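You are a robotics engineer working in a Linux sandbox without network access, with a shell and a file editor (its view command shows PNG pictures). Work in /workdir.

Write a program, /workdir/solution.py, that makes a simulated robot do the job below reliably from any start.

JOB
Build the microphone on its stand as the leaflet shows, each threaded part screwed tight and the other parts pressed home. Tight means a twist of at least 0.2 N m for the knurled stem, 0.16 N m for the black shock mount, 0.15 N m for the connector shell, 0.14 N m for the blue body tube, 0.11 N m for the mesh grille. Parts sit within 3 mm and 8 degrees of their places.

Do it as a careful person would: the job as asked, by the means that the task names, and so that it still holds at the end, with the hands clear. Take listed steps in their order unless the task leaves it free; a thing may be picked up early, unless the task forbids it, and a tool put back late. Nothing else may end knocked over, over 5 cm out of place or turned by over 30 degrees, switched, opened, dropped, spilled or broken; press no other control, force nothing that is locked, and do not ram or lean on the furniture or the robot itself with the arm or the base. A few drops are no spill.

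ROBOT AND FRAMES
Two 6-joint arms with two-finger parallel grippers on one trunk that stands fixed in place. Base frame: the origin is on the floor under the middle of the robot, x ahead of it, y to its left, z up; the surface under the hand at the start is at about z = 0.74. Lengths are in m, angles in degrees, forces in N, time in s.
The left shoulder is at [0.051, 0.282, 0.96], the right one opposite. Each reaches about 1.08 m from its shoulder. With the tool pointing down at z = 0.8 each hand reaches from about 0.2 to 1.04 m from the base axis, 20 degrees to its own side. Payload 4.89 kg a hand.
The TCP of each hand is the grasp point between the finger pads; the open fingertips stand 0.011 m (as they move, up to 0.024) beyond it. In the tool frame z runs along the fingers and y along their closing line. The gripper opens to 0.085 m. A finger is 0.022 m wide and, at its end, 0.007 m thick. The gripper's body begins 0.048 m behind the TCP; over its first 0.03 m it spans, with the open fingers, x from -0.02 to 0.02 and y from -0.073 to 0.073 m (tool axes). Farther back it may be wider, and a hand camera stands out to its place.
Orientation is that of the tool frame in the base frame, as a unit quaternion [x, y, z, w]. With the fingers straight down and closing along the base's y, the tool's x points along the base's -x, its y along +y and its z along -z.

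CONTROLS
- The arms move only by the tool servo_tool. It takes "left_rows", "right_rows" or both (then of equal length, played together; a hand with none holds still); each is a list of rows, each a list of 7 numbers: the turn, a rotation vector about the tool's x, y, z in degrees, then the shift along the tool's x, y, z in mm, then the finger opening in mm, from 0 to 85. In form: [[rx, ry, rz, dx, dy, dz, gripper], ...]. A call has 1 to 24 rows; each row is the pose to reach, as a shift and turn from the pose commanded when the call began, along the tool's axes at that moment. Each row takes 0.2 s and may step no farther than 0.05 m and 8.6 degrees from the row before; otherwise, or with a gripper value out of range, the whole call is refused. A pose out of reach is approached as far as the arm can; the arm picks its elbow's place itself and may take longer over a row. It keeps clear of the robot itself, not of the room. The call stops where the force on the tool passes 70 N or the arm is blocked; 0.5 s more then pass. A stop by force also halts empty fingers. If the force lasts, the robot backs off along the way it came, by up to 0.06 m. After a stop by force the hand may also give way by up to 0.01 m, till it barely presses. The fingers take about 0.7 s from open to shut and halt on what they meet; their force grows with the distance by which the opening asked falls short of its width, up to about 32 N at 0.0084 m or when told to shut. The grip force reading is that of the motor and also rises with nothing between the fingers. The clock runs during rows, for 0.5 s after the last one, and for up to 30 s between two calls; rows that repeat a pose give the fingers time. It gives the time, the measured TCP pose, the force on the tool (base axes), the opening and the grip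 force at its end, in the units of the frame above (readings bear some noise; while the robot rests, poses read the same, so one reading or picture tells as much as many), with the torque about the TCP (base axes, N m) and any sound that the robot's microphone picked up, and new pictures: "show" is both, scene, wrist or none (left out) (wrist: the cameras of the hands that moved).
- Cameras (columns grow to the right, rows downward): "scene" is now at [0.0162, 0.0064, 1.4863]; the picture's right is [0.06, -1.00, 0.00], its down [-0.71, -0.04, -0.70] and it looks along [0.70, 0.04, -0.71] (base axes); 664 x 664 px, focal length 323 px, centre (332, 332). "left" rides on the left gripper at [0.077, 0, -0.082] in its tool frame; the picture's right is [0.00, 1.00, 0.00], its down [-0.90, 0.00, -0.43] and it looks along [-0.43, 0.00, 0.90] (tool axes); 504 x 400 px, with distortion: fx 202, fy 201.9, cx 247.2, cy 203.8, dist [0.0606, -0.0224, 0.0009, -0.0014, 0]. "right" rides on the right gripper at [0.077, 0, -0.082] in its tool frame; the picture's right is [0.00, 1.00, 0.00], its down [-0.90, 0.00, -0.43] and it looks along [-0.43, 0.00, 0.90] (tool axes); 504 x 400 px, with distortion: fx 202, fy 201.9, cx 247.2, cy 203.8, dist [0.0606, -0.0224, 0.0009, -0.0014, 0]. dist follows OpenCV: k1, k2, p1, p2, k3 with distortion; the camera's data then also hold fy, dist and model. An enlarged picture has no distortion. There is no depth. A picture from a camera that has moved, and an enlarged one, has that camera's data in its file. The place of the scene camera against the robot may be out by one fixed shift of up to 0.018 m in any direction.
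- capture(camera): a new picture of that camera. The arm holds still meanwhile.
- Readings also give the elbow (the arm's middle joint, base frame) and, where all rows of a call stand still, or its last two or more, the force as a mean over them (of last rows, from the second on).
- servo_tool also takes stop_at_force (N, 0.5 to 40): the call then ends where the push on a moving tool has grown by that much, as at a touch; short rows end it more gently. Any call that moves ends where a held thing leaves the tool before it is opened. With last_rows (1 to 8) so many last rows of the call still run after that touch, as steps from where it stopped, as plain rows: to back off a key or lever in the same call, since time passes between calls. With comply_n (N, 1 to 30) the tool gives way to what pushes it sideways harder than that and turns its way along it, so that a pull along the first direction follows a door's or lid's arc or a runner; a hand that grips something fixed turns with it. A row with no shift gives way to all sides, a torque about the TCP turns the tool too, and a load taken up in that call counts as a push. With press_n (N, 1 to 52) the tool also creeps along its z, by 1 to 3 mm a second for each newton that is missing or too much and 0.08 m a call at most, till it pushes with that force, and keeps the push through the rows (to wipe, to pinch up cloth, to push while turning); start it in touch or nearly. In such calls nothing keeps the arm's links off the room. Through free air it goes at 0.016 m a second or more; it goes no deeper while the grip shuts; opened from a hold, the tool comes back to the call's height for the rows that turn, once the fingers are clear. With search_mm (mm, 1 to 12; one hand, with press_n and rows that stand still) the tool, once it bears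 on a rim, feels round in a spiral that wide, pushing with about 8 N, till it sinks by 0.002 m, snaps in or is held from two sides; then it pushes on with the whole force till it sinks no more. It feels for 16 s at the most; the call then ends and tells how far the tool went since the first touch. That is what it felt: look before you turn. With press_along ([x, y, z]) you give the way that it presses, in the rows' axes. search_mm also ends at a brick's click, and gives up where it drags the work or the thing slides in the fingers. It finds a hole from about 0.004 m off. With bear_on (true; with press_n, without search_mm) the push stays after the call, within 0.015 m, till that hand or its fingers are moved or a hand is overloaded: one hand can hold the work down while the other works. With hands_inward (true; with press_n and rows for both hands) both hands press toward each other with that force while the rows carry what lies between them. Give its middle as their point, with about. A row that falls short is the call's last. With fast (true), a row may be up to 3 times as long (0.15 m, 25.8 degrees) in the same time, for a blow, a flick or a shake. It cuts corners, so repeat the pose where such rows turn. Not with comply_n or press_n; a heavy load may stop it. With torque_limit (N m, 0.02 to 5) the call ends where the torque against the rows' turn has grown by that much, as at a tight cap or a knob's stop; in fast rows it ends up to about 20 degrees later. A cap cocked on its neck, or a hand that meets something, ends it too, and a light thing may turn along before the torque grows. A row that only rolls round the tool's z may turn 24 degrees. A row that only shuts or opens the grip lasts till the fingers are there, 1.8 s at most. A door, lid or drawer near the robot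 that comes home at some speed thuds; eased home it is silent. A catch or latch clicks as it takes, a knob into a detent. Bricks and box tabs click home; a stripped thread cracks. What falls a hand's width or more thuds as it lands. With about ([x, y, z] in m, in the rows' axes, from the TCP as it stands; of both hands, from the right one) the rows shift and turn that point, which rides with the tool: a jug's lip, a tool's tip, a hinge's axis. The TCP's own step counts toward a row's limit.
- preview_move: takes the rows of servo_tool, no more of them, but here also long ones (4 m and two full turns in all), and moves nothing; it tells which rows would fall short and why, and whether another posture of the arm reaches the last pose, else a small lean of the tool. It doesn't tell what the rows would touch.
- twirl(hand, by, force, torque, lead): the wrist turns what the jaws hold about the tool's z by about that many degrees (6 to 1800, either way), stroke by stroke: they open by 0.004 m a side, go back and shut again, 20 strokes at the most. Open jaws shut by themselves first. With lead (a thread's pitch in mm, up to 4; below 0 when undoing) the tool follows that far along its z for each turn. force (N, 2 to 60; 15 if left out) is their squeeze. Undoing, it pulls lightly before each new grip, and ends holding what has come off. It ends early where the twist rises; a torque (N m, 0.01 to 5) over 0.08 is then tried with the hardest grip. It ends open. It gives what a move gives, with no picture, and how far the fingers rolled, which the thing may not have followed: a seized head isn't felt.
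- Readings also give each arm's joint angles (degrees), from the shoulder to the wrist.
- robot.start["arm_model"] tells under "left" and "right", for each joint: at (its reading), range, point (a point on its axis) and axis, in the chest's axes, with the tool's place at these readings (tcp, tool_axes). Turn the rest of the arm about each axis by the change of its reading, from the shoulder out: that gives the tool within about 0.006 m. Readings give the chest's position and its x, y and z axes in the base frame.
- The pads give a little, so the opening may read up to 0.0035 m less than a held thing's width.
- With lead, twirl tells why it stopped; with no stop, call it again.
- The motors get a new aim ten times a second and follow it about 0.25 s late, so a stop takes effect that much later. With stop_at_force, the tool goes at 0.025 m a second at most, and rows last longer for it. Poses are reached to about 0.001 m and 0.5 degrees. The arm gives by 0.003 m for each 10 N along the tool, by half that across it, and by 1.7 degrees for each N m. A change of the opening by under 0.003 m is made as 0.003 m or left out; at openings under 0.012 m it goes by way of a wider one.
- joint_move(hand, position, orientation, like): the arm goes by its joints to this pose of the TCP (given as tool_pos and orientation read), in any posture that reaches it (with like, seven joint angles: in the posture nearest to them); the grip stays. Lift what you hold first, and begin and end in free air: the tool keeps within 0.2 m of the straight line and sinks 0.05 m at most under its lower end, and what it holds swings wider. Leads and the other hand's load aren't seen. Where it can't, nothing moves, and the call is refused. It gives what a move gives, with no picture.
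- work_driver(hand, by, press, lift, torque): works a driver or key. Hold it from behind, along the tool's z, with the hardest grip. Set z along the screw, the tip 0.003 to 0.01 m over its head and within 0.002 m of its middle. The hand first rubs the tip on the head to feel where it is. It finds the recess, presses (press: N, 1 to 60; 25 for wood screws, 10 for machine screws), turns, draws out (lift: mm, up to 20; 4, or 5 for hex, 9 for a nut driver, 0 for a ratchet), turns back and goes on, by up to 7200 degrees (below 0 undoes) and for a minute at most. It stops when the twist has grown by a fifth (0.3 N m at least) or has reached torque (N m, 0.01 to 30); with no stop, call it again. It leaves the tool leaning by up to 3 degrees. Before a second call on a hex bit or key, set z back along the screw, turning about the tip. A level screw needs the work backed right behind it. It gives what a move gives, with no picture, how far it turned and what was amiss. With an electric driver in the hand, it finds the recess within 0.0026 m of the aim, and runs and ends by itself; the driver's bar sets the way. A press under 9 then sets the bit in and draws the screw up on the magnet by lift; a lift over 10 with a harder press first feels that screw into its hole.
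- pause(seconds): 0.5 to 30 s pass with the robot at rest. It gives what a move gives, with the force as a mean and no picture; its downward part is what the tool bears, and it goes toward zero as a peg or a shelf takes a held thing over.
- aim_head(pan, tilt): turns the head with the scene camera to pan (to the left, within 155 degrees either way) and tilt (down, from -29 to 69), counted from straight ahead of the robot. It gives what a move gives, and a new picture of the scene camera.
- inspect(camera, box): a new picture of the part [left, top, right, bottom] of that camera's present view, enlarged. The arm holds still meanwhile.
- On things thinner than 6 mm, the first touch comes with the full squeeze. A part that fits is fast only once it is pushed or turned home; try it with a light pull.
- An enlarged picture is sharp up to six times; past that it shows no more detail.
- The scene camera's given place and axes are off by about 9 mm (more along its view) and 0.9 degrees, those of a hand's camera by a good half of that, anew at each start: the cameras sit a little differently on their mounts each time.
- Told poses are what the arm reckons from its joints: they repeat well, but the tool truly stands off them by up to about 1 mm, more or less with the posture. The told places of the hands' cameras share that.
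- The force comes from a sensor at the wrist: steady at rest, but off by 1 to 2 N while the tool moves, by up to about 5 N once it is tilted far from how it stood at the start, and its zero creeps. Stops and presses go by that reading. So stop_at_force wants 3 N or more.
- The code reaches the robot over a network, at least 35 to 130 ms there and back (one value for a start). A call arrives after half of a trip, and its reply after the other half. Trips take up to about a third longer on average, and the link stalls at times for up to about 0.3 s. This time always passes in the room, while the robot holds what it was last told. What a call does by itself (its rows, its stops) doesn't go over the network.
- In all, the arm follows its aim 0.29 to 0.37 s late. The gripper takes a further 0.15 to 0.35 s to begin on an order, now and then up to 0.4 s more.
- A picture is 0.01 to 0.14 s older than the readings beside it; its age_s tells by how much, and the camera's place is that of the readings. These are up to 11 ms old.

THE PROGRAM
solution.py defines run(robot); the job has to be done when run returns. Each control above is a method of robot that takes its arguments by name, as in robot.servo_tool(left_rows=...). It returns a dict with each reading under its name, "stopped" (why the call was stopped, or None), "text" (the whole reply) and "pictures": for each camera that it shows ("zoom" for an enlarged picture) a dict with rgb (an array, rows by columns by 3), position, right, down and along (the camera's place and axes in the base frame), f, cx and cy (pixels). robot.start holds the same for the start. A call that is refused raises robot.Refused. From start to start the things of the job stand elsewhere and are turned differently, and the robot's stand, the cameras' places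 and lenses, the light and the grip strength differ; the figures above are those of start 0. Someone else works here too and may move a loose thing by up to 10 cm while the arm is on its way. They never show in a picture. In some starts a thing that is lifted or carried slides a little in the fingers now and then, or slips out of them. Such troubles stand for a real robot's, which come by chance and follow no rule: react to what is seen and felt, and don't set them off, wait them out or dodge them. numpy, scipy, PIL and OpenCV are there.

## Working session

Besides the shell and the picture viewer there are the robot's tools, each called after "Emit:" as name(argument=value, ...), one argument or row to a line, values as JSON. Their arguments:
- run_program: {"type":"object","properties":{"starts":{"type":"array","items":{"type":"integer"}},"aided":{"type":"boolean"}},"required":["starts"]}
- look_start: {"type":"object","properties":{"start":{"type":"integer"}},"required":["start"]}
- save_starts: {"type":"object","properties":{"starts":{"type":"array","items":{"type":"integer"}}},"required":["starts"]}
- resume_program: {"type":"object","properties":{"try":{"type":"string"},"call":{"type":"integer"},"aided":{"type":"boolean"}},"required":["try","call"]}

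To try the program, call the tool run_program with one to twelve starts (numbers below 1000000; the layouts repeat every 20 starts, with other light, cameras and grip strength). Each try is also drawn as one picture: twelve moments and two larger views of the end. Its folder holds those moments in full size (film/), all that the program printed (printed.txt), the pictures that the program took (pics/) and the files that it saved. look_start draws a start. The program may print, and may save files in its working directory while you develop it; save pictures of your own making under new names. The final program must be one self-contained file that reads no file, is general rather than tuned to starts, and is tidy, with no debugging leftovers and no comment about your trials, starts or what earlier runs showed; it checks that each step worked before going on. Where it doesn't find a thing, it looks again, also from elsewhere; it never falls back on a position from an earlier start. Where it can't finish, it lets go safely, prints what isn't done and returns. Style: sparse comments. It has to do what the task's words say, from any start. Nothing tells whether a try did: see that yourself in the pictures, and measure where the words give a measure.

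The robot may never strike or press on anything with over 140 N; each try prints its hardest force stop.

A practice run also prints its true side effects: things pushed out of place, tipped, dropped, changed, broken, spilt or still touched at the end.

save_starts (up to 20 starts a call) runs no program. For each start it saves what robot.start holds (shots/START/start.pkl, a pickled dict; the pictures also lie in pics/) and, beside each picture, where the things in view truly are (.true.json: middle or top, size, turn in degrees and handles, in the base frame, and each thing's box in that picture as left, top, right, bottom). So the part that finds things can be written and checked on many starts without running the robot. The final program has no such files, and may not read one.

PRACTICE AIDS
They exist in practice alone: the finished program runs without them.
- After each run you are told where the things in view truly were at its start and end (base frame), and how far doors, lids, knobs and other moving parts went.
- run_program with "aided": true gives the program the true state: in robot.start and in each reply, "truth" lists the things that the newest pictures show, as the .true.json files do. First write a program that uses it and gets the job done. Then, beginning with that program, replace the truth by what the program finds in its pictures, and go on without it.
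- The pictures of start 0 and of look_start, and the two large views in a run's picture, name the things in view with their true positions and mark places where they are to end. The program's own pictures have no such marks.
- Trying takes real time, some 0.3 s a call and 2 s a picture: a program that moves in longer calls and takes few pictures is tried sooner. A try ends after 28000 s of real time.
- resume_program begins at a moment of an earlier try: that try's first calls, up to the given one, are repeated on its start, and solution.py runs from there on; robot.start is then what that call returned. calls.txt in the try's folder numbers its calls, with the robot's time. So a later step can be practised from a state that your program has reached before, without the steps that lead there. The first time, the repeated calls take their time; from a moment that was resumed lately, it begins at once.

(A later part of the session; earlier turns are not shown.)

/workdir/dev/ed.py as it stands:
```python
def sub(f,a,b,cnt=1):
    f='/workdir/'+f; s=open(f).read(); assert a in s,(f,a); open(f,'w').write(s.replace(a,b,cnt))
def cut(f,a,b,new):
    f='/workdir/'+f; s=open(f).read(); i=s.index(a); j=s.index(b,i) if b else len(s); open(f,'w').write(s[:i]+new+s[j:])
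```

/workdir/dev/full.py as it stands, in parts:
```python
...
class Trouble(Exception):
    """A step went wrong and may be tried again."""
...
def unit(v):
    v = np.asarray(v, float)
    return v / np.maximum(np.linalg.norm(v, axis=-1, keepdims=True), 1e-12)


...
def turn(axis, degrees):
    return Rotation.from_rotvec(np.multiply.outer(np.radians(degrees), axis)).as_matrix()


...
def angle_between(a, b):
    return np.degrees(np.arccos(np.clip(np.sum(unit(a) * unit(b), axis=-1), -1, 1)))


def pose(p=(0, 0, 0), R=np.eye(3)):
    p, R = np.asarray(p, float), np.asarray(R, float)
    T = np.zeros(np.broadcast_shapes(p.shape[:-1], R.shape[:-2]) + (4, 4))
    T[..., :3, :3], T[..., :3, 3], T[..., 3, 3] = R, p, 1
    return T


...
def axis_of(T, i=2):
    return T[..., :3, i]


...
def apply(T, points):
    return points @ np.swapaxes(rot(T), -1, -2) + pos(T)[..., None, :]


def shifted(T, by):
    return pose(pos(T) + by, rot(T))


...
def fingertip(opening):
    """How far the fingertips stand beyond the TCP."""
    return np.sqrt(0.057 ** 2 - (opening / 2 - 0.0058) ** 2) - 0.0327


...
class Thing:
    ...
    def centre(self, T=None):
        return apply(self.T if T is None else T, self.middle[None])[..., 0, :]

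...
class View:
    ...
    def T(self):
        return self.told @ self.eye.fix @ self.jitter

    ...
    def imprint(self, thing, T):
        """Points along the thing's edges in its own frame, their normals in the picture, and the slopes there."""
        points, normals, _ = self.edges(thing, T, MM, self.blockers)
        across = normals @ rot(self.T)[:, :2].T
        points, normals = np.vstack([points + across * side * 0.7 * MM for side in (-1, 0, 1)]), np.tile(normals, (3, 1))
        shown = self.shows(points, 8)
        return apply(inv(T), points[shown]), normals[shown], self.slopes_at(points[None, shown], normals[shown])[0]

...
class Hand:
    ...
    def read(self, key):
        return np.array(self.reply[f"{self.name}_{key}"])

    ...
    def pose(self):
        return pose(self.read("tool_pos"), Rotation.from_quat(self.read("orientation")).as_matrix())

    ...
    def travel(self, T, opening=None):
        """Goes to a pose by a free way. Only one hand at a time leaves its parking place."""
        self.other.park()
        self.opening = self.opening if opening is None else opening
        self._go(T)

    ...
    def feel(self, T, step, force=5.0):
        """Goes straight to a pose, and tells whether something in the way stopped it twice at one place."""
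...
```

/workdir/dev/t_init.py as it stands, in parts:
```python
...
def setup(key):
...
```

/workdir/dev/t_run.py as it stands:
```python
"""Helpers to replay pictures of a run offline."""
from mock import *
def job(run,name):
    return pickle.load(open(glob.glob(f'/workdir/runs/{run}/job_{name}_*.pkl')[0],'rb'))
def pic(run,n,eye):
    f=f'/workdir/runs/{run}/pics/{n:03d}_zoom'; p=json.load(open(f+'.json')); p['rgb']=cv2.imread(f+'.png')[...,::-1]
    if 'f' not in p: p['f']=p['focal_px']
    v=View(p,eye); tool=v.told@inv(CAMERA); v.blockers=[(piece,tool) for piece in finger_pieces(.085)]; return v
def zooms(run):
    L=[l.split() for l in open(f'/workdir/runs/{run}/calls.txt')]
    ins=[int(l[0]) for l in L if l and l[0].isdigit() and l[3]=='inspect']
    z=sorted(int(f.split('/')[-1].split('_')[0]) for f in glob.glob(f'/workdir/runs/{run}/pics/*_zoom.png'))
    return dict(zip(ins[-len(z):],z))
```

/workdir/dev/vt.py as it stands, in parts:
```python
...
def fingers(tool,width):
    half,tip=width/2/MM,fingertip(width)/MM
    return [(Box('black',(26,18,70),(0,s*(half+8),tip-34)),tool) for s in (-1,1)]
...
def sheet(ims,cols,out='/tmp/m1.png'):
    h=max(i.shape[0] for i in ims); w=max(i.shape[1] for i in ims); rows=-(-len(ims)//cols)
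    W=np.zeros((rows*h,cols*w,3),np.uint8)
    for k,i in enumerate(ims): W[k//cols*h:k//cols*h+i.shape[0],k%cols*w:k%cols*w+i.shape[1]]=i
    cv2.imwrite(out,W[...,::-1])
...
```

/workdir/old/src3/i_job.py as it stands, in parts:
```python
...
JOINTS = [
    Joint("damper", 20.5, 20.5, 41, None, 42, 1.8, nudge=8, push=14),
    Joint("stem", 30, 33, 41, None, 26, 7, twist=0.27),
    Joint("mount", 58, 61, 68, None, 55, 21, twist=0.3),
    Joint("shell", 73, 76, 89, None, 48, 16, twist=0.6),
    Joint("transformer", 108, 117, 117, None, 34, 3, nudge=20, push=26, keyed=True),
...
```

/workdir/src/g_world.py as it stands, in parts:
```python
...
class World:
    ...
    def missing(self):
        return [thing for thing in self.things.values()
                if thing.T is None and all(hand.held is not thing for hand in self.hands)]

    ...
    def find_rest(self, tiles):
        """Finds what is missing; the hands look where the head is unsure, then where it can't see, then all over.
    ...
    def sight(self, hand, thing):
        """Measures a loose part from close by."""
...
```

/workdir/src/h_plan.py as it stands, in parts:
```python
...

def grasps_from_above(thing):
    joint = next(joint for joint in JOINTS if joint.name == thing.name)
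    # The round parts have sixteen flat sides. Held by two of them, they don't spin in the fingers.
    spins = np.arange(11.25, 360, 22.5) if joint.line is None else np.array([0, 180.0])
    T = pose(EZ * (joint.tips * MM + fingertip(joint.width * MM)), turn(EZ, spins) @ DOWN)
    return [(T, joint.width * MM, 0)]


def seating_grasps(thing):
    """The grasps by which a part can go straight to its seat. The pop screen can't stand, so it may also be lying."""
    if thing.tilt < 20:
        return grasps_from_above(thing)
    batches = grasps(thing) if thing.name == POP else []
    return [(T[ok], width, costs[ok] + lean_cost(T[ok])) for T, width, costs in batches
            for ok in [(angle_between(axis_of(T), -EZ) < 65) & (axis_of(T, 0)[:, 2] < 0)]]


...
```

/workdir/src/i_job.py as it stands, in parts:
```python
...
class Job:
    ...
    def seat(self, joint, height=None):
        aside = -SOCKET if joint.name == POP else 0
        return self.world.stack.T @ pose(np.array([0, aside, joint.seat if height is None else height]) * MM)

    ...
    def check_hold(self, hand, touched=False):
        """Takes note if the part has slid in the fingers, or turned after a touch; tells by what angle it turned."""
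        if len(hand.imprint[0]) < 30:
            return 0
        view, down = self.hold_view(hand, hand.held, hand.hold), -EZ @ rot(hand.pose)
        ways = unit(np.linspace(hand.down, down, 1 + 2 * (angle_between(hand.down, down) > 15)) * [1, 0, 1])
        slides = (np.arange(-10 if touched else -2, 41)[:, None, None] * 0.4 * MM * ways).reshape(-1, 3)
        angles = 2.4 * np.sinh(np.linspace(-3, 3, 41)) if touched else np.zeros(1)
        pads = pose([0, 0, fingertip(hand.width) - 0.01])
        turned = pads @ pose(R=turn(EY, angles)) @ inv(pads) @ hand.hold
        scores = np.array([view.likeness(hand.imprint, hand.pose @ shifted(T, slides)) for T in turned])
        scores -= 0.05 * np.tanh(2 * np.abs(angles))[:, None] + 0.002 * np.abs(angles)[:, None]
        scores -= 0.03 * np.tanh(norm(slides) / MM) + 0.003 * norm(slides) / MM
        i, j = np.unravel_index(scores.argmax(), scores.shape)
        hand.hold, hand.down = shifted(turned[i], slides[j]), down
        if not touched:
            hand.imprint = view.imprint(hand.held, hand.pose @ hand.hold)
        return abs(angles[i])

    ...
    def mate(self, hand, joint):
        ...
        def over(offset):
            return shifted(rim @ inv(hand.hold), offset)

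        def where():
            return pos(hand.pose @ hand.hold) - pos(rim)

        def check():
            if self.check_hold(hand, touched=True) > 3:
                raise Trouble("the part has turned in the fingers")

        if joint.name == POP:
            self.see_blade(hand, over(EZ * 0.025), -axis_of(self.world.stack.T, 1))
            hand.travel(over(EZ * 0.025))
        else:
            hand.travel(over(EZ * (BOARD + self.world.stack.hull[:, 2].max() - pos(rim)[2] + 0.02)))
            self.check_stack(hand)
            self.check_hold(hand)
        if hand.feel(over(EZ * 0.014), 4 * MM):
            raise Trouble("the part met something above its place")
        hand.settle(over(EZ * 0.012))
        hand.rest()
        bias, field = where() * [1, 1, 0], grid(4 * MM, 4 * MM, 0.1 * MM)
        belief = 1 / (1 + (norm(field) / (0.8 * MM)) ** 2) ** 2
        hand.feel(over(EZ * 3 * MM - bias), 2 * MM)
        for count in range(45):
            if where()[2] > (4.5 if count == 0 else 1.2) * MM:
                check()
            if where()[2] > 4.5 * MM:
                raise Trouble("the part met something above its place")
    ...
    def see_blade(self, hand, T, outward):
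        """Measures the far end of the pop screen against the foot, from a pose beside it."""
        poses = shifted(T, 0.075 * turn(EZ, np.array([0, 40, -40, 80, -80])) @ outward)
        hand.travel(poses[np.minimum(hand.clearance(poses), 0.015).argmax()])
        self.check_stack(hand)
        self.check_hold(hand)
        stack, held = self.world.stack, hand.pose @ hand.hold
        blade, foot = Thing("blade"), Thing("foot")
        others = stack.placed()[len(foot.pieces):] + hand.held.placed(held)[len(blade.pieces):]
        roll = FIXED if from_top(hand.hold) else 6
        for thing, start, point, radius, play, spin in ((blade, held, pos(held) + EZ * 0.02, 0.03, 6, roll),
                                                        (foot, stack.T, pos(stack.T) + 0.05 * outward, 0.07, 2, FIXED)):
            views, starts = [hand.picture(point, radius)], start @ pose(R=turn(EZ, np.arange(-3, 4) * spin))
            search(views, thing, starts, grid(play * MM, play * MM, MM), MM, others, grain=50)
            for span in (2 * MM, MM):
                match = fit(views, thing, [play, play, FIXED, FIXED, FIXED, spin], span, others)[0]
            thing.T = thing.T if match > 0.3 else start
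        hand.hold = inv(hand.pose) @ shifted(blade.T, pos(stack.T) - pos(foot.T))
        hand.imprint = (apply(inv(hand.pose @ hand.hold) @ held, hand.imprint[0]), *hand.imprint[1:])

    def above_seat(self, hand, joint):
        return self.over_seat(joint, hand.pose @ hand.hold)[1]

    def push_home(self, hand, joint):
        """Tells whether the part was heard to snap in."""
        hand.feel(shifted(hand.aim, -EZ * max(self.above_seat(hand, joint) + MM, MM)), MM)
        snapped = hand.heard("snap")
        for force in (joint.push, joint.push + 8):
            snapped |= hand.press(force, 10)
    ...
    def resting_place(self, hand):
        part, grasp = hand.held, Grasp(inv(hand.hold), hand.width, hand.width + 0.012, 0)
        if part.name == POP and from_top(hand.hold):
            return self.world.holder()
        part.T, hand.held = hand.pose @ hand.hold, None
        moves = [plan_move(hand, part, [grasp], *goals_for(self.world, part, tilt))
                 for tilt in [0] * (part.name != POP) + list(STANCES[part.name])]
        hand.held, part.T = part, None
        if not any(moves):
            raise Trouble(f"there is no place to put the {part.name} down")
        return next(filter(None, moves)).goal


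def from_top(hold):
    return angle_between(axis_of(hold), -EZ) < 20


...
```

```bash
cd /workdir/dev; export OMP_NUM_THREADS=1; (python t_init.py 058_start9 057_start1 > /tmp/i1.txt 2>&1 &); cat > t_rest.py <<'EOF'
from t_init import *
run='058_start8'; W,V,T=setup(run); j=job(run,'damper'); z=zooms(run); calls=[c for c in sorted(z) if 57<c<=84]
print(calls); h=j.world.hands
it=iter(calls)
def look(hand,point,*a):
    c=next(it); name=open(f'/workdir/runs/{run}/calls.txt').read().split('\n'); line=[l for l in name if l.split()[:1]==[str(c)]][0]
    hh=h['right' in line]; print('look',point,[t.name for t in W.missing()]); return [pic(run,z[c],hh.eye)]
W.look=look; W.things['stem'].refuted=[np.array(T['stem']['centre'])]*3
W.find_rest(V); print('missing',[t.name for t in W.missing()])
EOF
python t_rest.py 2>&1 | tail; cat /tmp/i1.txt; cat ../solution.py
```

```text
[58, 64, 67, 71, 75, 78, 81, 84]
look [ 0.554 -0.149  0.767] ['stem']
missing []
058_start9 pop | deck 0.89#0/-0.22 c0.2 | gril 1.03#0/0.41 c0.3 21s
import sys; sys.path.insert(0,'/workdir/dev'); import wrap
def run(robot): wrap.run(robot,verbose=True)
```

```bash
cd /workdir/dev; export OMP_NUM_THREADS=1; cat >> t_rest.py <<'EOF'
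print(W.things['stem'].centre()-T['stem']['centre'])
EOF
sed -i 's/^W.look=look;/_a=W.accept; W.accept=lambda f,l:(f and l<1 and print(l,[(x.thing.name,round(x.rating,2)) for x in f if x.thing.name=="stem"]),_a(f,l)); W.look=look;/' t_rest.py; python t_rest.py 2>&1 | tail; cat /tmp/i1.txt
```

```text
[58, 64, 67, 71, 75, 78, 81, 84]
0.7 [('stem', np.float64(0.54))]
0.7 [('stem', np.float64(0.54))]
look [ 0.554 -0.149  0.767] ['stem']
0.7 [('stem', np.float64(0.88))]
0.7 [('stem', np.float64(0.88))]
0.7 [('stem', np.float64(0.88))]
0.3 [('stem', np.float64(0.88))]
missing []
[ 0.    -0.001  0.   ]
058_start9 pop | deck 0.89#0/-0.22 c0.2 | gril 1.03#0/0.41 c0.3 21s
057_start1 pop | tube 0.80#2/0.44 c-9.0 | moun 1.08#0/0.33 c0.5 | gril -/0.59 c-0.1 MISS 23s
```

Emit:
run_program(
  starts=[310,311,313,315],
  aided=true,
)

```text
start 310: the program ran to its end; ended at 2491 s after 1188 calls; force stops 0; side effects: none; picture: runs/059_start310/film.png
truly, at the start (base frame, m): heavy round stand foot middle [0.494, -0.014, 0.772], turned 109.0 degrees; red rubber damper middle [0.602, 0.216, 0.757], turned 61.0 degrees; knurled stem middle [0.647, -0.09, 0.765], turned -68.0 degrees; black shock mount middle [0.503, 0.3, 0.767], turned -176.0 degrees; connector shell middle [0.659, 0.132, 0.774], turned 68.0 degrees; copper output transformer middle [0.406, 0.224, 0.764], turned 85.0 degrees; green circuit board middle [0.416, -0.168, 0.757], turned -143.0 degrees; blue body tube middle [0.649, -0.38, 0.776], turned -27.0 degrees; cream capsule deck middle [0.523, -0.376, 0.766], turned 148.0 degrees; gold microphone capsule middle [0.547, -0.189, 0.758], turned -146.0 degrees; mesh grille middle [0.614, -0.168, 0.777], turned 85.0 degrees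; pop screen middle [0.471, -0.316, 0.878], turned -89.0 degrees; microphone leaflet middle [0.819, -0.011, 0.885], turned -89.0 degrees; microphone work board middle [0.657, -0.013, 0.754], turned -89.0 degrees
truly, at the end (base frame, m): heavy round stand foot middle [0.494, -0.015, 0.772], turned 109.0 degrees; red rubber damper middle [0.494, -0.016, 0.777], turned 51.0 degrees; knurled stem middle [0.494, -0.015, 0.801], turned -156.0 degrees; black shock mount middle [0.494, -0.015, 0.826], turned -177.0 degrees; connector shell middle [0.494, -0.015, 0.847], turned 39.0 degrees; copper output transformer middle [0.494, -0.015, 0.873], turned 109.0 degrees; green circuit board middle [0.494, -0.015, 0.902], turned -71.0 degrees; blue body tube middle [0.494, -0.015, 0.897], turned -121.0 degrees; mesh grille middle [0.494, -0.015, 0.969], turned -17.0 degrees; pop screen middle [0.606, -0.263, 0.759], turned 59.0 degrees
pop screen: the part met something above its place
pop screen: the part met something above its place
pop screen: the part met something above its place
pop screen: the part met something above its place
pop screen: the pop screen slipped out of the fingers
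left: ['pop screen'] 1188 calls

start 311: the program ran to its end; ended at 2661 s after 1200 calls; force stops 0; side effects: none; picture: runs/059_start311/film.png
truly, at the start (base frame, m): heavy round stand foot middle [0.491, -0.135, 0.772], turned 94.0 degrees; red rubber damper middle [0.381, 0.028, 0.757], turned -153.0 degrees; knurled stem middle [0.354, -0.24, 0.765], turned 157.0 degrees; black shock mount middle [0.394, 0.203, 0.767], turned 48.0 degrees; connector shell middle [0.345, -0.051, 0.774], turned -135.0 degrees; copper output transformer middle [0.509, 0.169, 0.764], turned -177.0 degrees; green circuit board middle [0.486, -0.29, 0.757], turned 42.0 degrees; blue body tube middle [0.604, -0.423, 0.776], turned -178.0 degrees; cream capsule deck middle [0.464, -0.537, 0.766], turned -141.0 degrees; gold microphone capsule middle [0.289, -0.271, 0.758], turned -14.0 degrees; mesh grille middle [0.452, -0.378, 0.777], turned -98.0 degrees; pop screen middle [0.358, -0.46, 0.878], turned -90.0 degrees; microphone leaflet middle [0.71, -0.16, 0.885], turned -90.0 degrees; microphone work board middle [0.548, -0.16, 0.754], turned -90.0 degrees
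truly, at the end (base frame, m): heavy round stand foot middle [0.491, -0.135, 0.772], turned 94.0 degrees; red rubber damper middle [0.491, -0.135, 0.777], turned -179.0 degrees; knurled stem middle [0.491, -0.135, 0.801], turned 135.0 degrees; black shock mount middle [0.491, -0.135, 0.826], turned 140.0 degrees; connector shell middle [0.491, -0.135, 0.847], turned -143.0 degrees; green circuit board middle [0.491, -0.135, 0.902], turned 93.0 degrees; blue body tube middle [0.491, -0.135, 0.897], turned -152.0 degrees; gold microphone capsule middle [0.491, -0.135, 0.976], turned -86.0 degrees; mesh grille middle [0.491, -0.135, 0.969], turned -153.0 degrees; pop screen middle [0.553, -0.131, 0.898], turned -86.0 degrees
shell: the shell slipped out of the fingers
left: [] 1200 calls

start 313: the program ran to its end; ended at 2284 s after 1043 calls; force stops 0; side effects: none; picture: runs/059_start313/film.png
truly, at the start (base frame, m): heavy round stand foot middle [0.614, 0.048, 0.772], turned -108.0 degrees; red rubber damper middle [0.499, 0.218, 0.757], turned -79.0 degrees; knurled stem middle [0.591, 0.386, 0.765], turned -140.0 degrees; black shock mount middle [0.479, 0.394, 0.767], turned -28.0 degrees; connector shell middle [0.605, 0.323, 0.774], turned 118.0 degrees; copper output transformer middle [0.683, 0.342, 0.764], turned 63.0 degrees; green circuit board middle [0.449, -0.083, 0.757], turned -118.0 degrees; blue body tube middle [0.621, -0.32, 0.776], turned -143.0 degrees; cream capsule deck middle [0.559, -0.191, 0.766], turned -102.0 degrees; gold microphone capsule middle [0.417, -0.179, 0.758], turned 96.0 degrees; mesh grille middle [0.651, -0.182, 0.777], turned -123.0 degrees; pop screen middle [0.479, -0.265, 0.878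], turned -90.0 degrees; microphone work board middle [0.666, 0.036, 0.754], turned -90.0 degrees; microphone leaflet middle [0.828, 0.037, 0.885], turned -90.0 degrees
truly, at the end (base frame, m): heavy round stand foot middle [0.614, 0.048, 0.772], turned -108.0 degrees; red rubber damper middle [0.615, 0.047, 0.777], turned -66.0 degrees; knurled stem middle [0.614, 0.048, 0.801], turned 119.0 degrees; black shock mount middle [0.614, 0.048, 0.826], turned -23.0 degrees; connector shell middle [0.614, 0.048, 0.847], turned -143.0 degrees; green circuit board middle [0.615, 0.048, 0.902], turned 71.0 degrees; blue body tube middle [0.614, 0.048, 0.897], turned -4.0 degrees; cream capsule deck middle [0.614, 0.048, 0.949], turned -61.0 degrees; gold microphone capsule middle [0.614, 0.048, 0.976], turned 72.0 degrees; mesh grille middle [0.614, 0.048, 0.969], turned -109.0 degrees; pop screen middle [0.555, 0.066, 0.898], turned -108.0 degrees
left: [] 1043 calls

start 315: the program ran to its end; ended at 2392 s after 1089 calls; force stops 0; side effects: none; picture: runs/059_start315/film.png
truly, at the start (base frame, m): heavy round stand foot middle [0.482, 0.038, 0.772], turned -89.0 degrees; red rubber damper middle [0.338, -0.015, 0.757], turned 154.0 degrees; knurled stem middle [0.539, 0.247, 0.765], turned 9.0 degrees; black shock mount middle [0.377, 0.352, 0.767], turned -53.0 degrees; connector shell middle [0.564, 0.311, 0.774], turned -152.0 degrees; copper output transformer middle [0.314, 0.116, 0.764], turned 74.0 degrees; green circuit board middle [0.431, -0.137, 0.757], turned -167.0 degrees; blue body tube middle [0.525, -0.321, 0.776], turned -157.0 degrees; cream capsule deck middle [0.616, -0.276, 0.766], turned -152.0 degrees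; gold microphone capsule middle [0.311, -0.275, 0.758], turned -144.0 degrees; mesh grille middle [0.447, -0.277, 0.777], turned -172.0 degrees; pop screen middle [0.371, -0.263, 0.878], turned -89.0 degrees; microphone leaflet middle [0.718, 0.042, 0.885], turned -89.0 degrees; microphone work board middle [0.557, 0.04, 0.754], turned -89.0 degrees
truly, at the end (base frame, m): heavy round stand foot middle [0.482, 0.039, 0.772], turned -89.0 degrees; red rubber damper middle [0.482, 0.039, 0.777], turned 162.0 degrees; knurled stem middle [0.482, 0.039, 0.801], turned -71.0 degrees; black shock mount middle [0.482, 0.039, 0.826], turned -74.0 degrees; connector shell middle [0.482, 0.039, 0.847], turned -154.0 degrees; copper output transformer middle [0.482, 0.039, 0.873], turned 90.0 degrees; green circuit board middle [0.482, 0.039, 0.902], turned -91.0 degrees; blue body tube middle [0.482, 0.039, 0.897], turned 34.0 degrees; cream capsule deck middle [0.482, 0.039, 0.949], turned -92.0 degrees; gold microphone capsule middle [0.482, 0.039, 0.976], turned -89.0 degrees; mesh grille middle [0.482, 0.039, 0.969], turned 160.0 degrees; pop screen middle [0.42, 0.038, 0.898], turned -90.0 degrees
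left: [] 1089 calls
```

```bash
cd /workdir/runs; awk '/===== pop/{p=1} p' 059_start310/log.txt | cut -c1-200 | head -70; grep -n "!!\|SLID\|STOP" 059_start31[135]/log.txt | cut -c1-200
```

```text
 998  2165 ===== pop screen cpu 123
1005  2178 stack right m[0.7  0.68] err [-0.15 -0.04] yaw 0.0
1005  2178 foot right err [-0.15 -0.04] yaw -0.0
1013  2196 stack right m[0.55 0.45] err [-0.05 -0.65] yaw 0.2
1020  2212 upright pop screen m[0.65 0.5 ] err [ 0.41  0.17 -0.15] tilt 0/0 yaw 0.2 over seat [330.74 -21.03]
1028  2225 took pop screen w11.6 f 36.7 marks 381 err [-0.82  0.15 -0.25] tilt 0/0 yaw -0.1
1032  2232   hover m[0.58] [ 0.27 -0.48 -0.  ]
1034  2234   hold 0.70/0.73 err [-0.45  0.07  4.85] tilt 0/0 yaw -0.0
1036  2235    blade m[0.]
1038  2236    foot m[0.75]
1038  2236   blade [ 0.65 -0.07 -0.  ] err [-0.83  0.67  4.85] tilt 0/0 yaw -0.0
1047  2249   hop [0.3  0.64 4.58] S [ 0.3 -0.2  1.5]
1049  2250   hold 0.86/0.86 err [-0.5   0.5   4.85] tilt 0/0 yaw 0.5
1049  2250 !! in build_in the part met something above its place ['build_in', 'mate']
1059  2261    pop screen lost
1059  2261 surveyed; missing []
1066  2278 stack left m[0.73 0.64] err [-0.35 -0.89] yaw -0.3
1066  2278 foot left err [-0.34 -0.89] yaw -0.3
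1072  2297   hover m[0.56] [ 0.4   0.11 -0.  ]
1074  2299   SLID 0.84/0.91 [0.01 0.   3.6 ] 0.0 err [ 0.89 -0.47  5.06] tilt 0/0 yaw -0.4
1076  2300    blade m[0.38]
1078  2301    foot m[0.71]
1078  2301   blade [5.19 6.55 3.63] err [-3.66 -7.47  5.06] tilt 0/0 yaw -0.4
1087  2311   hold 0.63/0.64 err [-4.17 -7.53  4.92] tilt 0/0 yaw 0.1
1087  2311 !! in build_in the part met something above its place ['build_in', 'mate']
1098  2327    pop screen lost
1098  2327 surveyed; missing []
1105  2344 stack left m[0.72 0.64] err [-0.41 -0.97] yaw -0.2
1105  2344 foot left err [-0.41 -0.97] yaw -0.2
1111  2363   hover m[0.56] [ 0.34  0.1  -0.  ]
1113  2365   hold 0.98/0.98 err [-3.9  -7.08  4.79] tilt 0/1 yaw -0.0
1115  2366    blade m[0.]
1117  2367    foot m[0.71]
1117  2367   blade [ 0.23  0.14 -0.  ] err [-3.96 -7.35  4.79] tilt 0/1 yaw -0.0
1126  2377   hold 0.22/0.24 err [-3.6  -8.24  5.04] tilt 0/0 yaw -0.0
1126  2377 !! in build_in the part met something above its place ['build_in', 'mate']
1137  2393    pop screen lost
1137  2393 surveyed; missing []
1144  2410 stack left m[0.65 0.65] err [-0.42 -0.82] yaw -0.2
1144  2410 foot left err [-0.42 -0.82] yaw -0.2
1150  2427   hover m[0.57] [ 0.36 -0.17 -0.  ]
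1152  2428   hold 0.31/0.32 err [-6.03 -4.71 13.76] tilt 0/1 yaw -0.2
1154  2430    blade m[0.]
1156  2431    foot m[0.71]
1156  2431   blade [ 0.04  0.14 -0.  ] err [-6.14 -4.79 13.76] tilt 0/1 yaw -0.2
1166  2442   hold 0.18/0.20 err [-5.98 -4.19 13.85] tilt 0/1 yaw -0.0
1166  2442 !! in build_in the part met something above its place ['build_in', 'mate']
1177  2457    pop screen lost
1177  2457 surveyed; missing []
1184  2475 stack left m[0.72 0.64] err [-0.29 -0.92] yaw -0.1
1184  2475 foot left err [-0.29 -0.92] yaw -0.2
1188  2491  . STOP stopped in row 11 (right hand): the held thing left the tool; the commanded pose is now the measured one [0.8, 0.4, -0.1]
1188  2491 !! in fail the pop screen slipped out of the fingers ['fail']
1188  2491 GUARD
1188  2491 end cpu 142
059_start311/log.txt:24: 158   348   SLID 0.32/0.33 [0.14 0.   0.38] 0.0 err [ 0.28 -0.29  0.61] tilt 0/1
059_start311/log.txt:68: 374   865 !! in fail the shell slipped out of the fingers ['fail']
059_start311/log.txt:75: 410   919   SLID 0.63/0.68 [-0.   0.   0.8] 0.0 err [-0.01 -0.68 -0.5 ] tilt 0/0
059_start311/log.txt:77: 420   934   SLID 0.73/0.75 [-0.   0.  -0.4] 0.0 err [ 0.19 -0.18 -1.1 ] tilt 0/0
059_start311/log.txt:97: 508  1177   SLID 0.48/0.49 [-0.   0.   0.4] 0.0 err [-0.84 -0.48 -0.25] tilt 0/0 yaw -0.2
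059_start311/log.txt:111: 591  1354   SLID 0.35/0.40 [1.07 0.   1.19] 0.0 err [ 1.66 -1.67  0.9 ] tilt 0/2 yaw 2.2
059_start311/log.txt:127: 675  1511   SLID 0.71/0.74 [0.  0.  0.8] 0.0 err [ 0.13 -0.84 -0.61] tilt 90/90
059_start311/log.txt:131: 702  1566   SLID 0.54/0.59 [0.11 0.   1.2 ] 0.0 err [ 0.3  -0.45  0.72] tilt 0/1
059_start311/log.txt:136: 738  1631   SLID 0.51/0.56 [-0.   0.   0.8] 0.0 err [ 0.07  0.41 -0.7 ] tilt 0/0
059_start311/log.txt:159: 854  1908   SLID 0.56/0.61 [-0.  0.  2.] 0.0 err [-0.06  0.38 -2.5 ] tilt 0/0
059_start311/log.txt:176: 948  2099   SLID 0.36/0.38 [-0.   0.  -0.4] 0.0 err [0.08 0.31 0.2 ] tilt 0/0 yaw -0.5
059_start313/log.txt:10:  90   198   SLID 0.54/0.56 [0.  0.  0.4] 0.0 err [ 0.11 -0.6   0.4 ] tilt 0/0
059_start313/log.txt:12: 100   213   SLID 0.57/0.62 [ 0.   0.  -0.4] 0.0 err [ 0.2  -0.73  0.1 ] tilt 0/0
059_start313/log.txt:19: 133   278   SLID 0.24/0.32 [-3.82  0.    2.19] 0.0 err [-0.42  0.12 -3.85] tilt 0/0
059_start313/log.txt:26: 177   350   SLID 0.58/0.60 [-0.   0.   0.4] 0.0 err [-0.89 -0.31 -0.7 ] tilt 0/0
059_start313/log.txt:132: 701  1539   SLID 0.54/0.57 [0.  0.  0.4] 0.0 err [-0.63 -0.42 -0.6 ] tilt 0/0
059_start313/log.txt:141: 749  1636   SLID 0.40/0.40 [-0.26  0.   -0.31] 0.0 err [ 0.26 -0.29  0.94] tilt 0/0 yaw 1.1
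059_start315/log.txt:14: 100   215   SLID 0.53/0.56 [-0.   0.  -0.4] 0.0 err [-0.73 -0.26  0.4 ] tilt 0/0
059_start315/log.txt:25: 158   329   SLID 0.32/0.39 [1.03 0.   1.22] 0.0 err [-0.39  0.9  -0.86] tilt 0/0
059_start315/log.txt:79: 398   874   SLID 0.57/0.58 [-0.   0.   0.4] 0.0 err [-0.14 -0.37 -1.3 ] tilt 0/0
059_start315/log.txt:81: 408   889   SLID 0.73/0.76 [ 0.   0.  -0.4] 0.0 err [ 0.21 -0.07 -1.7 ] tilt 0/0
059_start315/log.txt:125: 625  1359   SLID 0.24/0.38 [-5.52  0.    4.62] 0.0 err [-0.71 -0.31 -0.55] tilt 0/2
059_start315/log.txt:130: 661  1423   SLID 0.53/0.57 [-0.   0.   0.8] 0.0 err [ 0.07  0.11 -1.2 ] tilt 0/0
059_start315/log.txt:158: 797  1748   SLID 0.35/0.35 [-0.61  0.   -0.52] 0.0 err [ 0.01 -0.22  1.09] tilt 0/1 yaw -1.8
059_start315/log.txt:165: 841  1834   SLID 0.51/0.53 [-0.   0.   0.4] 0.0 err [-0.17 -0.34 -0.1 ] tilt 0/0 yaw -0.0
059_start315/log.txt:176: 897  1962   SLID 0.58/0.66 [-0.14  0.   -0.79] 0.0 err [-0.48 -0.07  1.05] tilt 90/91
059_start315/log.txt:187: 971  2112   SLID 0.82/0.84 [-0.   0.  -0.4] 0.0 err [-0.33 -0.48 -0.05] tilt 0/1
```

```bash
cd /workdir/runs; grep -h -A12 "took pop" 059_start31[135]/log.txt | cut -c1-150; cd ../dev; python - <<'EOF'
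from t_run import *
ims=[]
for run,calls in (('059_start310',(1028,1034,1036,1038)),):
    z=zooms(run); ims+=[cv2.imread(f'/workdir/runs/{run}/pics/{z[c]:03d}_zoom.png')[...,::-1] for c in calls]
ims=[(255*(i/255.)**.6).astype(np.uint8) for i in ims]
ims+=[cv2.imread(sorted(glob.glob(f'/workdir/runs/059_start{s}/o*_blade.jpg'))[0])[...,::-1] for s in (310,311,313,315)]
sheet(ims,4)
EOF
```

```text
1145  2549 took pop screen w11.6 f 32.8 marks 543 err [ 0.04 -1.03 -1.52] tilt 0/0 yaw 0.3
1149  2559   hover m[0.58] [ 0.45 -0.44 -0.  ]
1151  2560   hold 0.62/0.62 err [ 0.08 -1.11 -1.22] tilt 0/0 yaw -0.1
1153  2561    blade m[0.61]
1155  2563    foot m[0.66]
1155  2563   blade [1.45 0.27 0.  ] err [ 0.25  0.35 -1.22] tilt 0/0 yaw -0.1
1164  2578   hop [-0.01 -0.32 -1.6 ] S [-0.4  0.1  0.5]
1166  2583   hop [-1.58  1.3  -1.69] S [-0.6  0.3  0.6]
1168  2589   hop [-0.88  0.5  -1.69] S [-0.7  0.3  0.3]
1170  2594   hop [-1.08  0.7  -1.59] S [-0.8  0.4  0.1]
1172  2600   hop [-0.38  0.5  -1.59] S [-0.4 -0.2 -0.1]
1174  2606   hop [-0.48  0.6  -1.49] S [-0.8 -0.4 -0.4]
1176  2611   hop [-0.88  0.1  -1.59] S [-0.3  0.5 -0.2]
--
 987  2179 took pop screen w11.5 f 43.5 marks 555 err [-0.13 -1.09  0.43] tilt 0/0 yaw 0.1
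 991  2186   hover m[0.62] [-0.13 -0.15  0.  ]
 993  2188   hold 0.66/0.67 err [ 0.27 -1.02  0.32] tilt 0/0 yaw 0.3
 995  2189    blade m[0.66]
 997  2190    foot m[0.7]
 997  2190   blade [-1.04  0.52  0.  ] err [0.08 0.13 0.32] tilt 0/0 yaw 0.3
1006  2204   hop [0.54 0.21 0.35] S [0.6 0.2 0.8]
1008  2208   hop [ 0.13 -0.7   0.05] S [0.7 0.4 0.3]
1010  2213   hop [0.44 0.21 0.15] S [0.7 0.3 0.5]
1012  2218   hop [-0.36  0.51  0.25] S [0.7 0.2 0.4]
1014  2222   hop [-0.56 -0.29  0.45] S [0.5 0.7 0.3]
1016  2227   hop [ 0.33 -0.6   0.45] S [0.6 0.4 0.8]
1018  2231   hop [-0.16  0.41  0.35] S [1.  0.9 0.2]
--
1053  2332 took pop screen w12.0 f 42.6 marks 438 err [-0.   -0.34  0.47] tilt 0/0 yaw -0.6
1057  2340   hover m[0.64] [-0.14 -0.66  0.  ]
1059  2341   hold 0.73/0.73 err [-0.   -0.58  0.77] tilt 0/0 yaw -0.6
1061  2342    blade m[0.59]
1063  2344    foot m[0.7]
1063  2344   blade [ 1.1  -1.13 -0.  ] err [-1.14  0.51  0.77] tilt 0/0 yaw 0.4
1073  2361   hop [-0.28 -1.12 -6.31]  [ 0.3  0.4 -0.9]
1075  2362   hold 0.64/0.69 err [-1.43 -0.3   0.97] tilt 0/0 yaw -0.1
1077  2368  . servo {'press_n': 20} ['heard: snap']  z274.8 F [-2.0, 1.1, 19.8] tz -0.02 j6 128.7 w11.5
1088  2388 upright pop screen m[0.84 0.8 ] err [-0.96 -0.66  1.03] tilt 0/0 yaw -0.8 over seat [0.19 0.16]
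1089  2392 end cpu 153
```

View /tmp/m1.png

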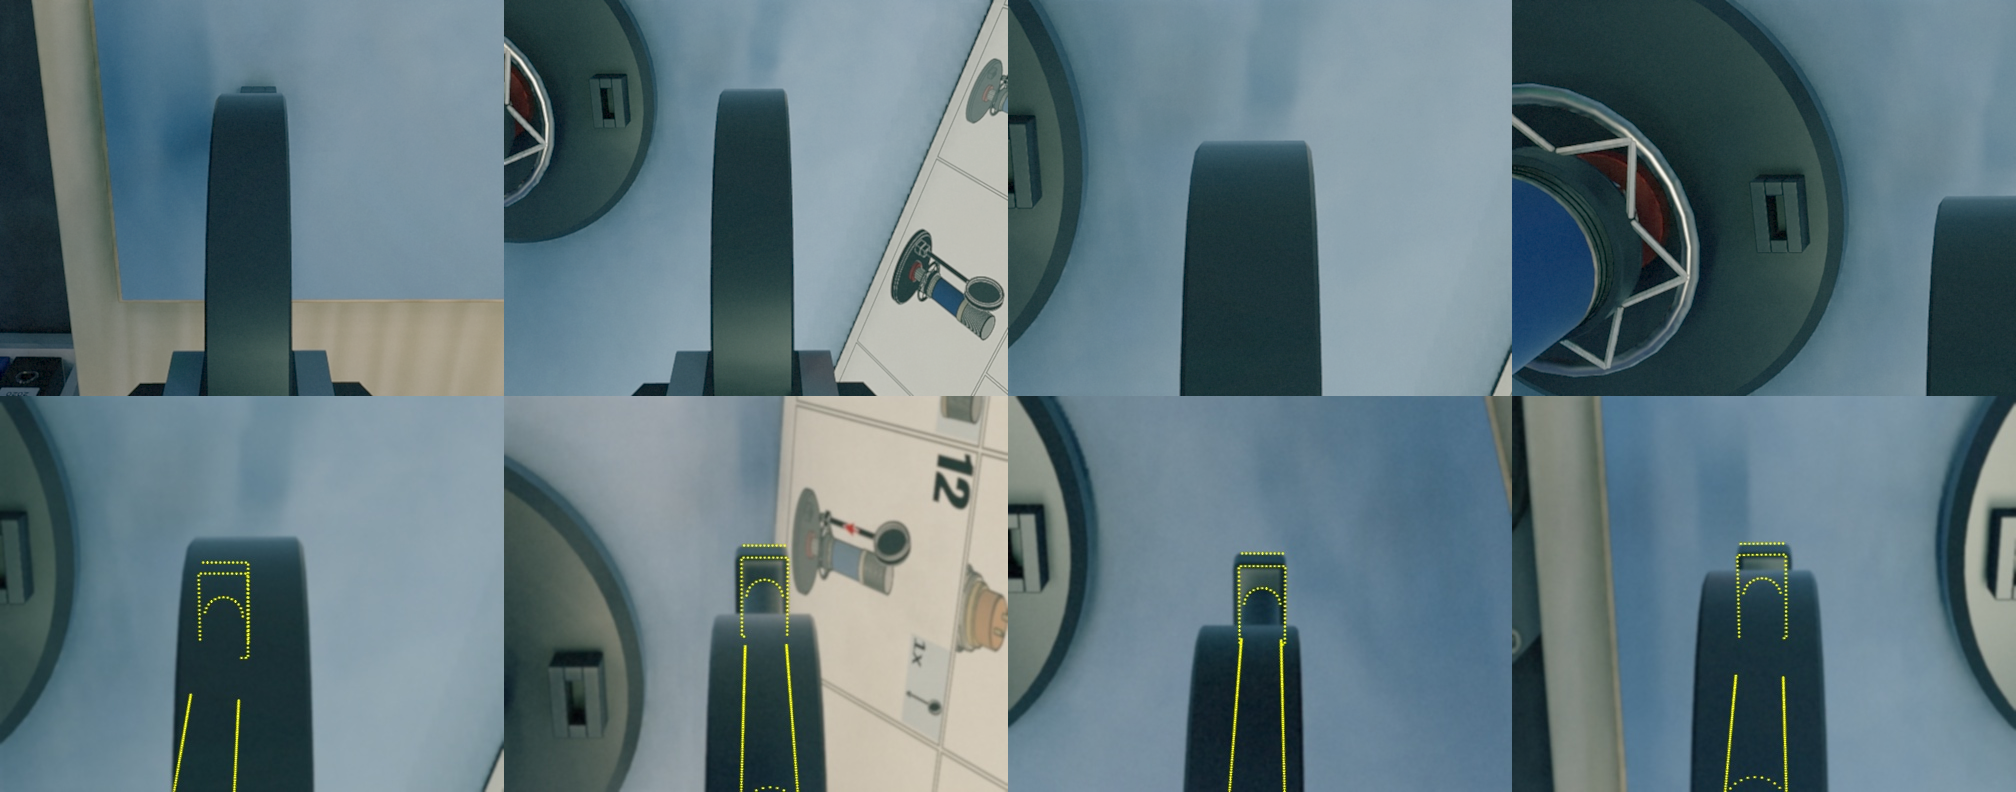

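```bash
cd /workdir/runs; for s in 311 313; do awk '/took pop/{p=1} p' 059_start$s/log.txt | grep -c hop;  awk '/took pop/{p=1} p' 059_start$s/log.txt | grep hop | tail -2; done; for r in 058_start[679] 059*; do echo $r $(awk '/=====/{if(n)printf "%s:%d ",name,c; name=substr($4,1,4); c=0; n=1} / hop /{c++} END{printf "%s:%d",name,c}' $r/log.txt); done; cd ../dev; python - <<'EOF'
from ed import *
cut('src/h_plan.py','def grasps_from_above','def seating_grasps','''def grasps_from_above(thing):
    joint = next(joint for joint in JOINTS if joint.name == thing.name)
    # The round parts have sixteen flat sides. Held by two of them, they don't spin in the fingers.
    spins = np.arange(11.25, 360, 22.5) if joint.line is None else np.array([0, 180.0])
    T = pose(EZ * (joint.tips * MM + fingertip(joint.width * MM)), turn(EZ, spins) @ DOWN)
    if thing.name == POP:
        # The hand leans, so that its camera sees past the ring to the blade.
        pads = pose([0, 0, fingertip(joint.width * MM) - 0.017])
        T = T @ pads @ pose(R=turn(EY, -16)) @ inv(pads)
    return [(T, joint.width * MM, 0)]


''')
sub('src/i_job.py','''def from_top(hold):
    return angle_between(axis_of(hold), -EZ) < 20
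''','''def by_the_ring(hold):
    """Whether the pop screen is held by its ring's faces rather than by its stick."""
    return abs(hold[1, 1]) > 0.7
''')
sub('src/i_job.py','roll = FIXED if from_top(hand.hold) else 6','roll = FIXED if by_the_ring(hand.hold) else 6')
sub('src/i_job.py','if part.name == POP and from_top(hand.hold):','if part.name == POP and by_the_ring(hand.hold):')
sub('src/i_job.py','''        if len(hand.imprint[0]) < 30:
            return 0''','''        if len(hand.imprint[0]) < 30 or (hand.held.name == POP and by_the_ring(hand.hold)):
            return 0''')
sub('src/i_job.py','''        def check():
            if self.check_hold(hand, touched=True) > 3:
                raise Trouble("the part has turned in the fingers")

        if joint.name == POP:
            self.see_blade(hand, over(EZ * 0.025), -axis_of(self.world.stack.T, 1))
            hand.travel(over(EZ * 0.025))
''','''        def check():
            if joint.name == POP:
                return self.note_rim(hand, joint) if 0 < where()[2] < 0.02 else None
            if self.check_hold(hand, touched=True) > 3:
                raise Trouble("the part has turned in the fingers")

        if joint.name == POP:
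            self.see_blade(hand, over(EZ * 0.025), -axis_of(self.world.stack.T, 1))
            hand.travel(over(EZ * 0.025))
''')
sub('src/i_job.py','''        if hand.feel(over(EZ * 0.014), 4 * MM):
            raise Trouble("the part met something above its place")
''','''        if hand.feel(over(EZ * 0.014), 4 * MM):
            check()
            raise Trouble("the part met something above its place")
''')
sub('src/i_job.py','''        hand.imprint = (apply(inv(hand.pose @ hand.hold) @ held, hand.imprint[0]), *hand.imprint[1:])
''','''        hand.imprint = (apply(inv(hand.pose @ hand.hold) @ held, hand.imprint[0]), *hand.imprint[1:])
        if seen[0]:
            hand.down = unit(pos(hand.hold) - pos(CAMERA))

    def note_rim(self, hand, joint):
        """Takes the blade's height from its touch on the socket; a picture fixed it only across the line of sight."""
        above = pos(hand.pose @ hand.hold)[2] - pos(self.seat(joint, joint.rim))[2]
        down = -EZ @ rot(hand.pose)
        hand.hold, hand.down = shifted(hand.hold, above * hand.down / (hand.down @ down)), down
''')
EOF
grep -n "def see_blade" -A32 ../src/i_job.py
```

```text
10
1180  2620   hop [-0.28  0.3   1.01] S [-0.2  0.9 -0.4]
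1183  2628   hop [ 0.32  0.   -6.09]  [-0.5  0.3 -0.8]
10
1022  2240   hop [0.84 1.11 0.25] S [0.7 0.6 0.3]
1025  2248   hop [-0.86  0.81 -6.15]  [ 0.1  0.4 -0.4]
058_start6 damp:1 stem:1 moun:1 shel:2 tran:1 circ:1 tube:1 deck:1 caps:1 gril:1 pop:3
058_start7 damp:1 stem:1 moun:1 shel:2 tran:1 circ:1 tube:1 deck:1 caps:1 gril:7 pop:4
058_start9 damp:1 stem:3 moun:1 shel:1 tran:1 circ:1 tube:1 deck:1 caps:1 gril:5 pop:0
059_start310 damp:1 stem:1 moun:1 shel:1 tran:1 circ:1 tube:1 deck:1 caps:1 gril:1 pop:1
059_start311 damp:1 stem:1 moun:1 shel:1 tran:1 circ:1 tube:1 deck:1 caps:1 gril:14 pop:10
059_start313 damp:1 stem:1 moun:1 shel:1 tran:1 circ:1 tube:1 deck:1 caps:1 gril:12 pop:10
059_start315 damp:1 stem:1 moun:2 shel:1 tran:1 circ:1 tube:1 deck:1 caps:1 gril:1 pop:1
300:    def see_blade(self, hand, T, outward):
301-        """Measures the far end of the pop screen against the foot, from a pose beside it."""
302-        poses = shifted(T, 0.075 * turn(EZ, np.array([0, 40, -40, 80, -80])) @ outward)
303-        hand.travel(poses[np.minimum(hand.clearance(poses), 0.015).argmax()])
304-        self.check_stack(hand)
305-        self.check_hold(hand)
306-        stack, held = self.world.stack, hand.pose @ hand.hold
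307-        blade, foot = Thing("blade"), Thing("foot")
308-        others = stack.placed()[len(foot.pieces):] + hand.held.placed(held)[len(blade.pieces):]
309-        roll = FIXED if by_the_ring(hand.hold) else 6
310-        for thing, start, point, radius, play, spin in ((blade, held, pos(held) + EZ * 0.02, 0.03, 6, roll),
311-                                                        (foot, stack.T, pos(stack.T) + 0.05 * outward, 0.07, 2, FIXED)):
312-            views, starts = [hand.picture(point, radius)], start @ pose(R=turn(EZ, np.arange(-3, 4) * spin))
313-            search(views, thing, starts, grid(play * MM, play * MM, MM), MM, others, grain=50)
314-            for span in (2 * MM, MM):
315-                match = fit(views, thing, [play, play, FIXED, FIXED, FIXED, spin], span, others)[0]
316-            thing.T = thing.T if match > 0.3 else start
317-        hand.hold = inv(hand.pose) @ shifted(blade.T, pos(stack.T) - pos(foot.T))
318-        hand.imprint = (apply(inv(hand.pose @ hand.hold) @ held, hand.imprint[0]), *hand.imprint[1:])
319-        if seen[0]:
320-            hand.down = unit(pos(hand.hold) - pos(CAMERA))
321-
322-    def note_rim(self, hand, joint):
323-        """Takes the blade's height from its touch on the socket; a picture fixed it only across the line of sight."""
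324-        above = pos(hand.pose @ hand.hold)[2] - pos(self.seat(joint, joint.rim))[2]
325-        down = -EZ @ rot(hand.pose)
326-        hand.hold, hand.down = shifted(hand.hold, above * hand.down / (hand.down @ down)), down
327-
328-    def above_seat(self, hand, joint):
329-        return self.over_seat(joint, hand.pose @ hand.hold)[1]
330-
331-    def push_home(self, hand, joint):
332-        """Tells whether the part was heard to snap in."""
```

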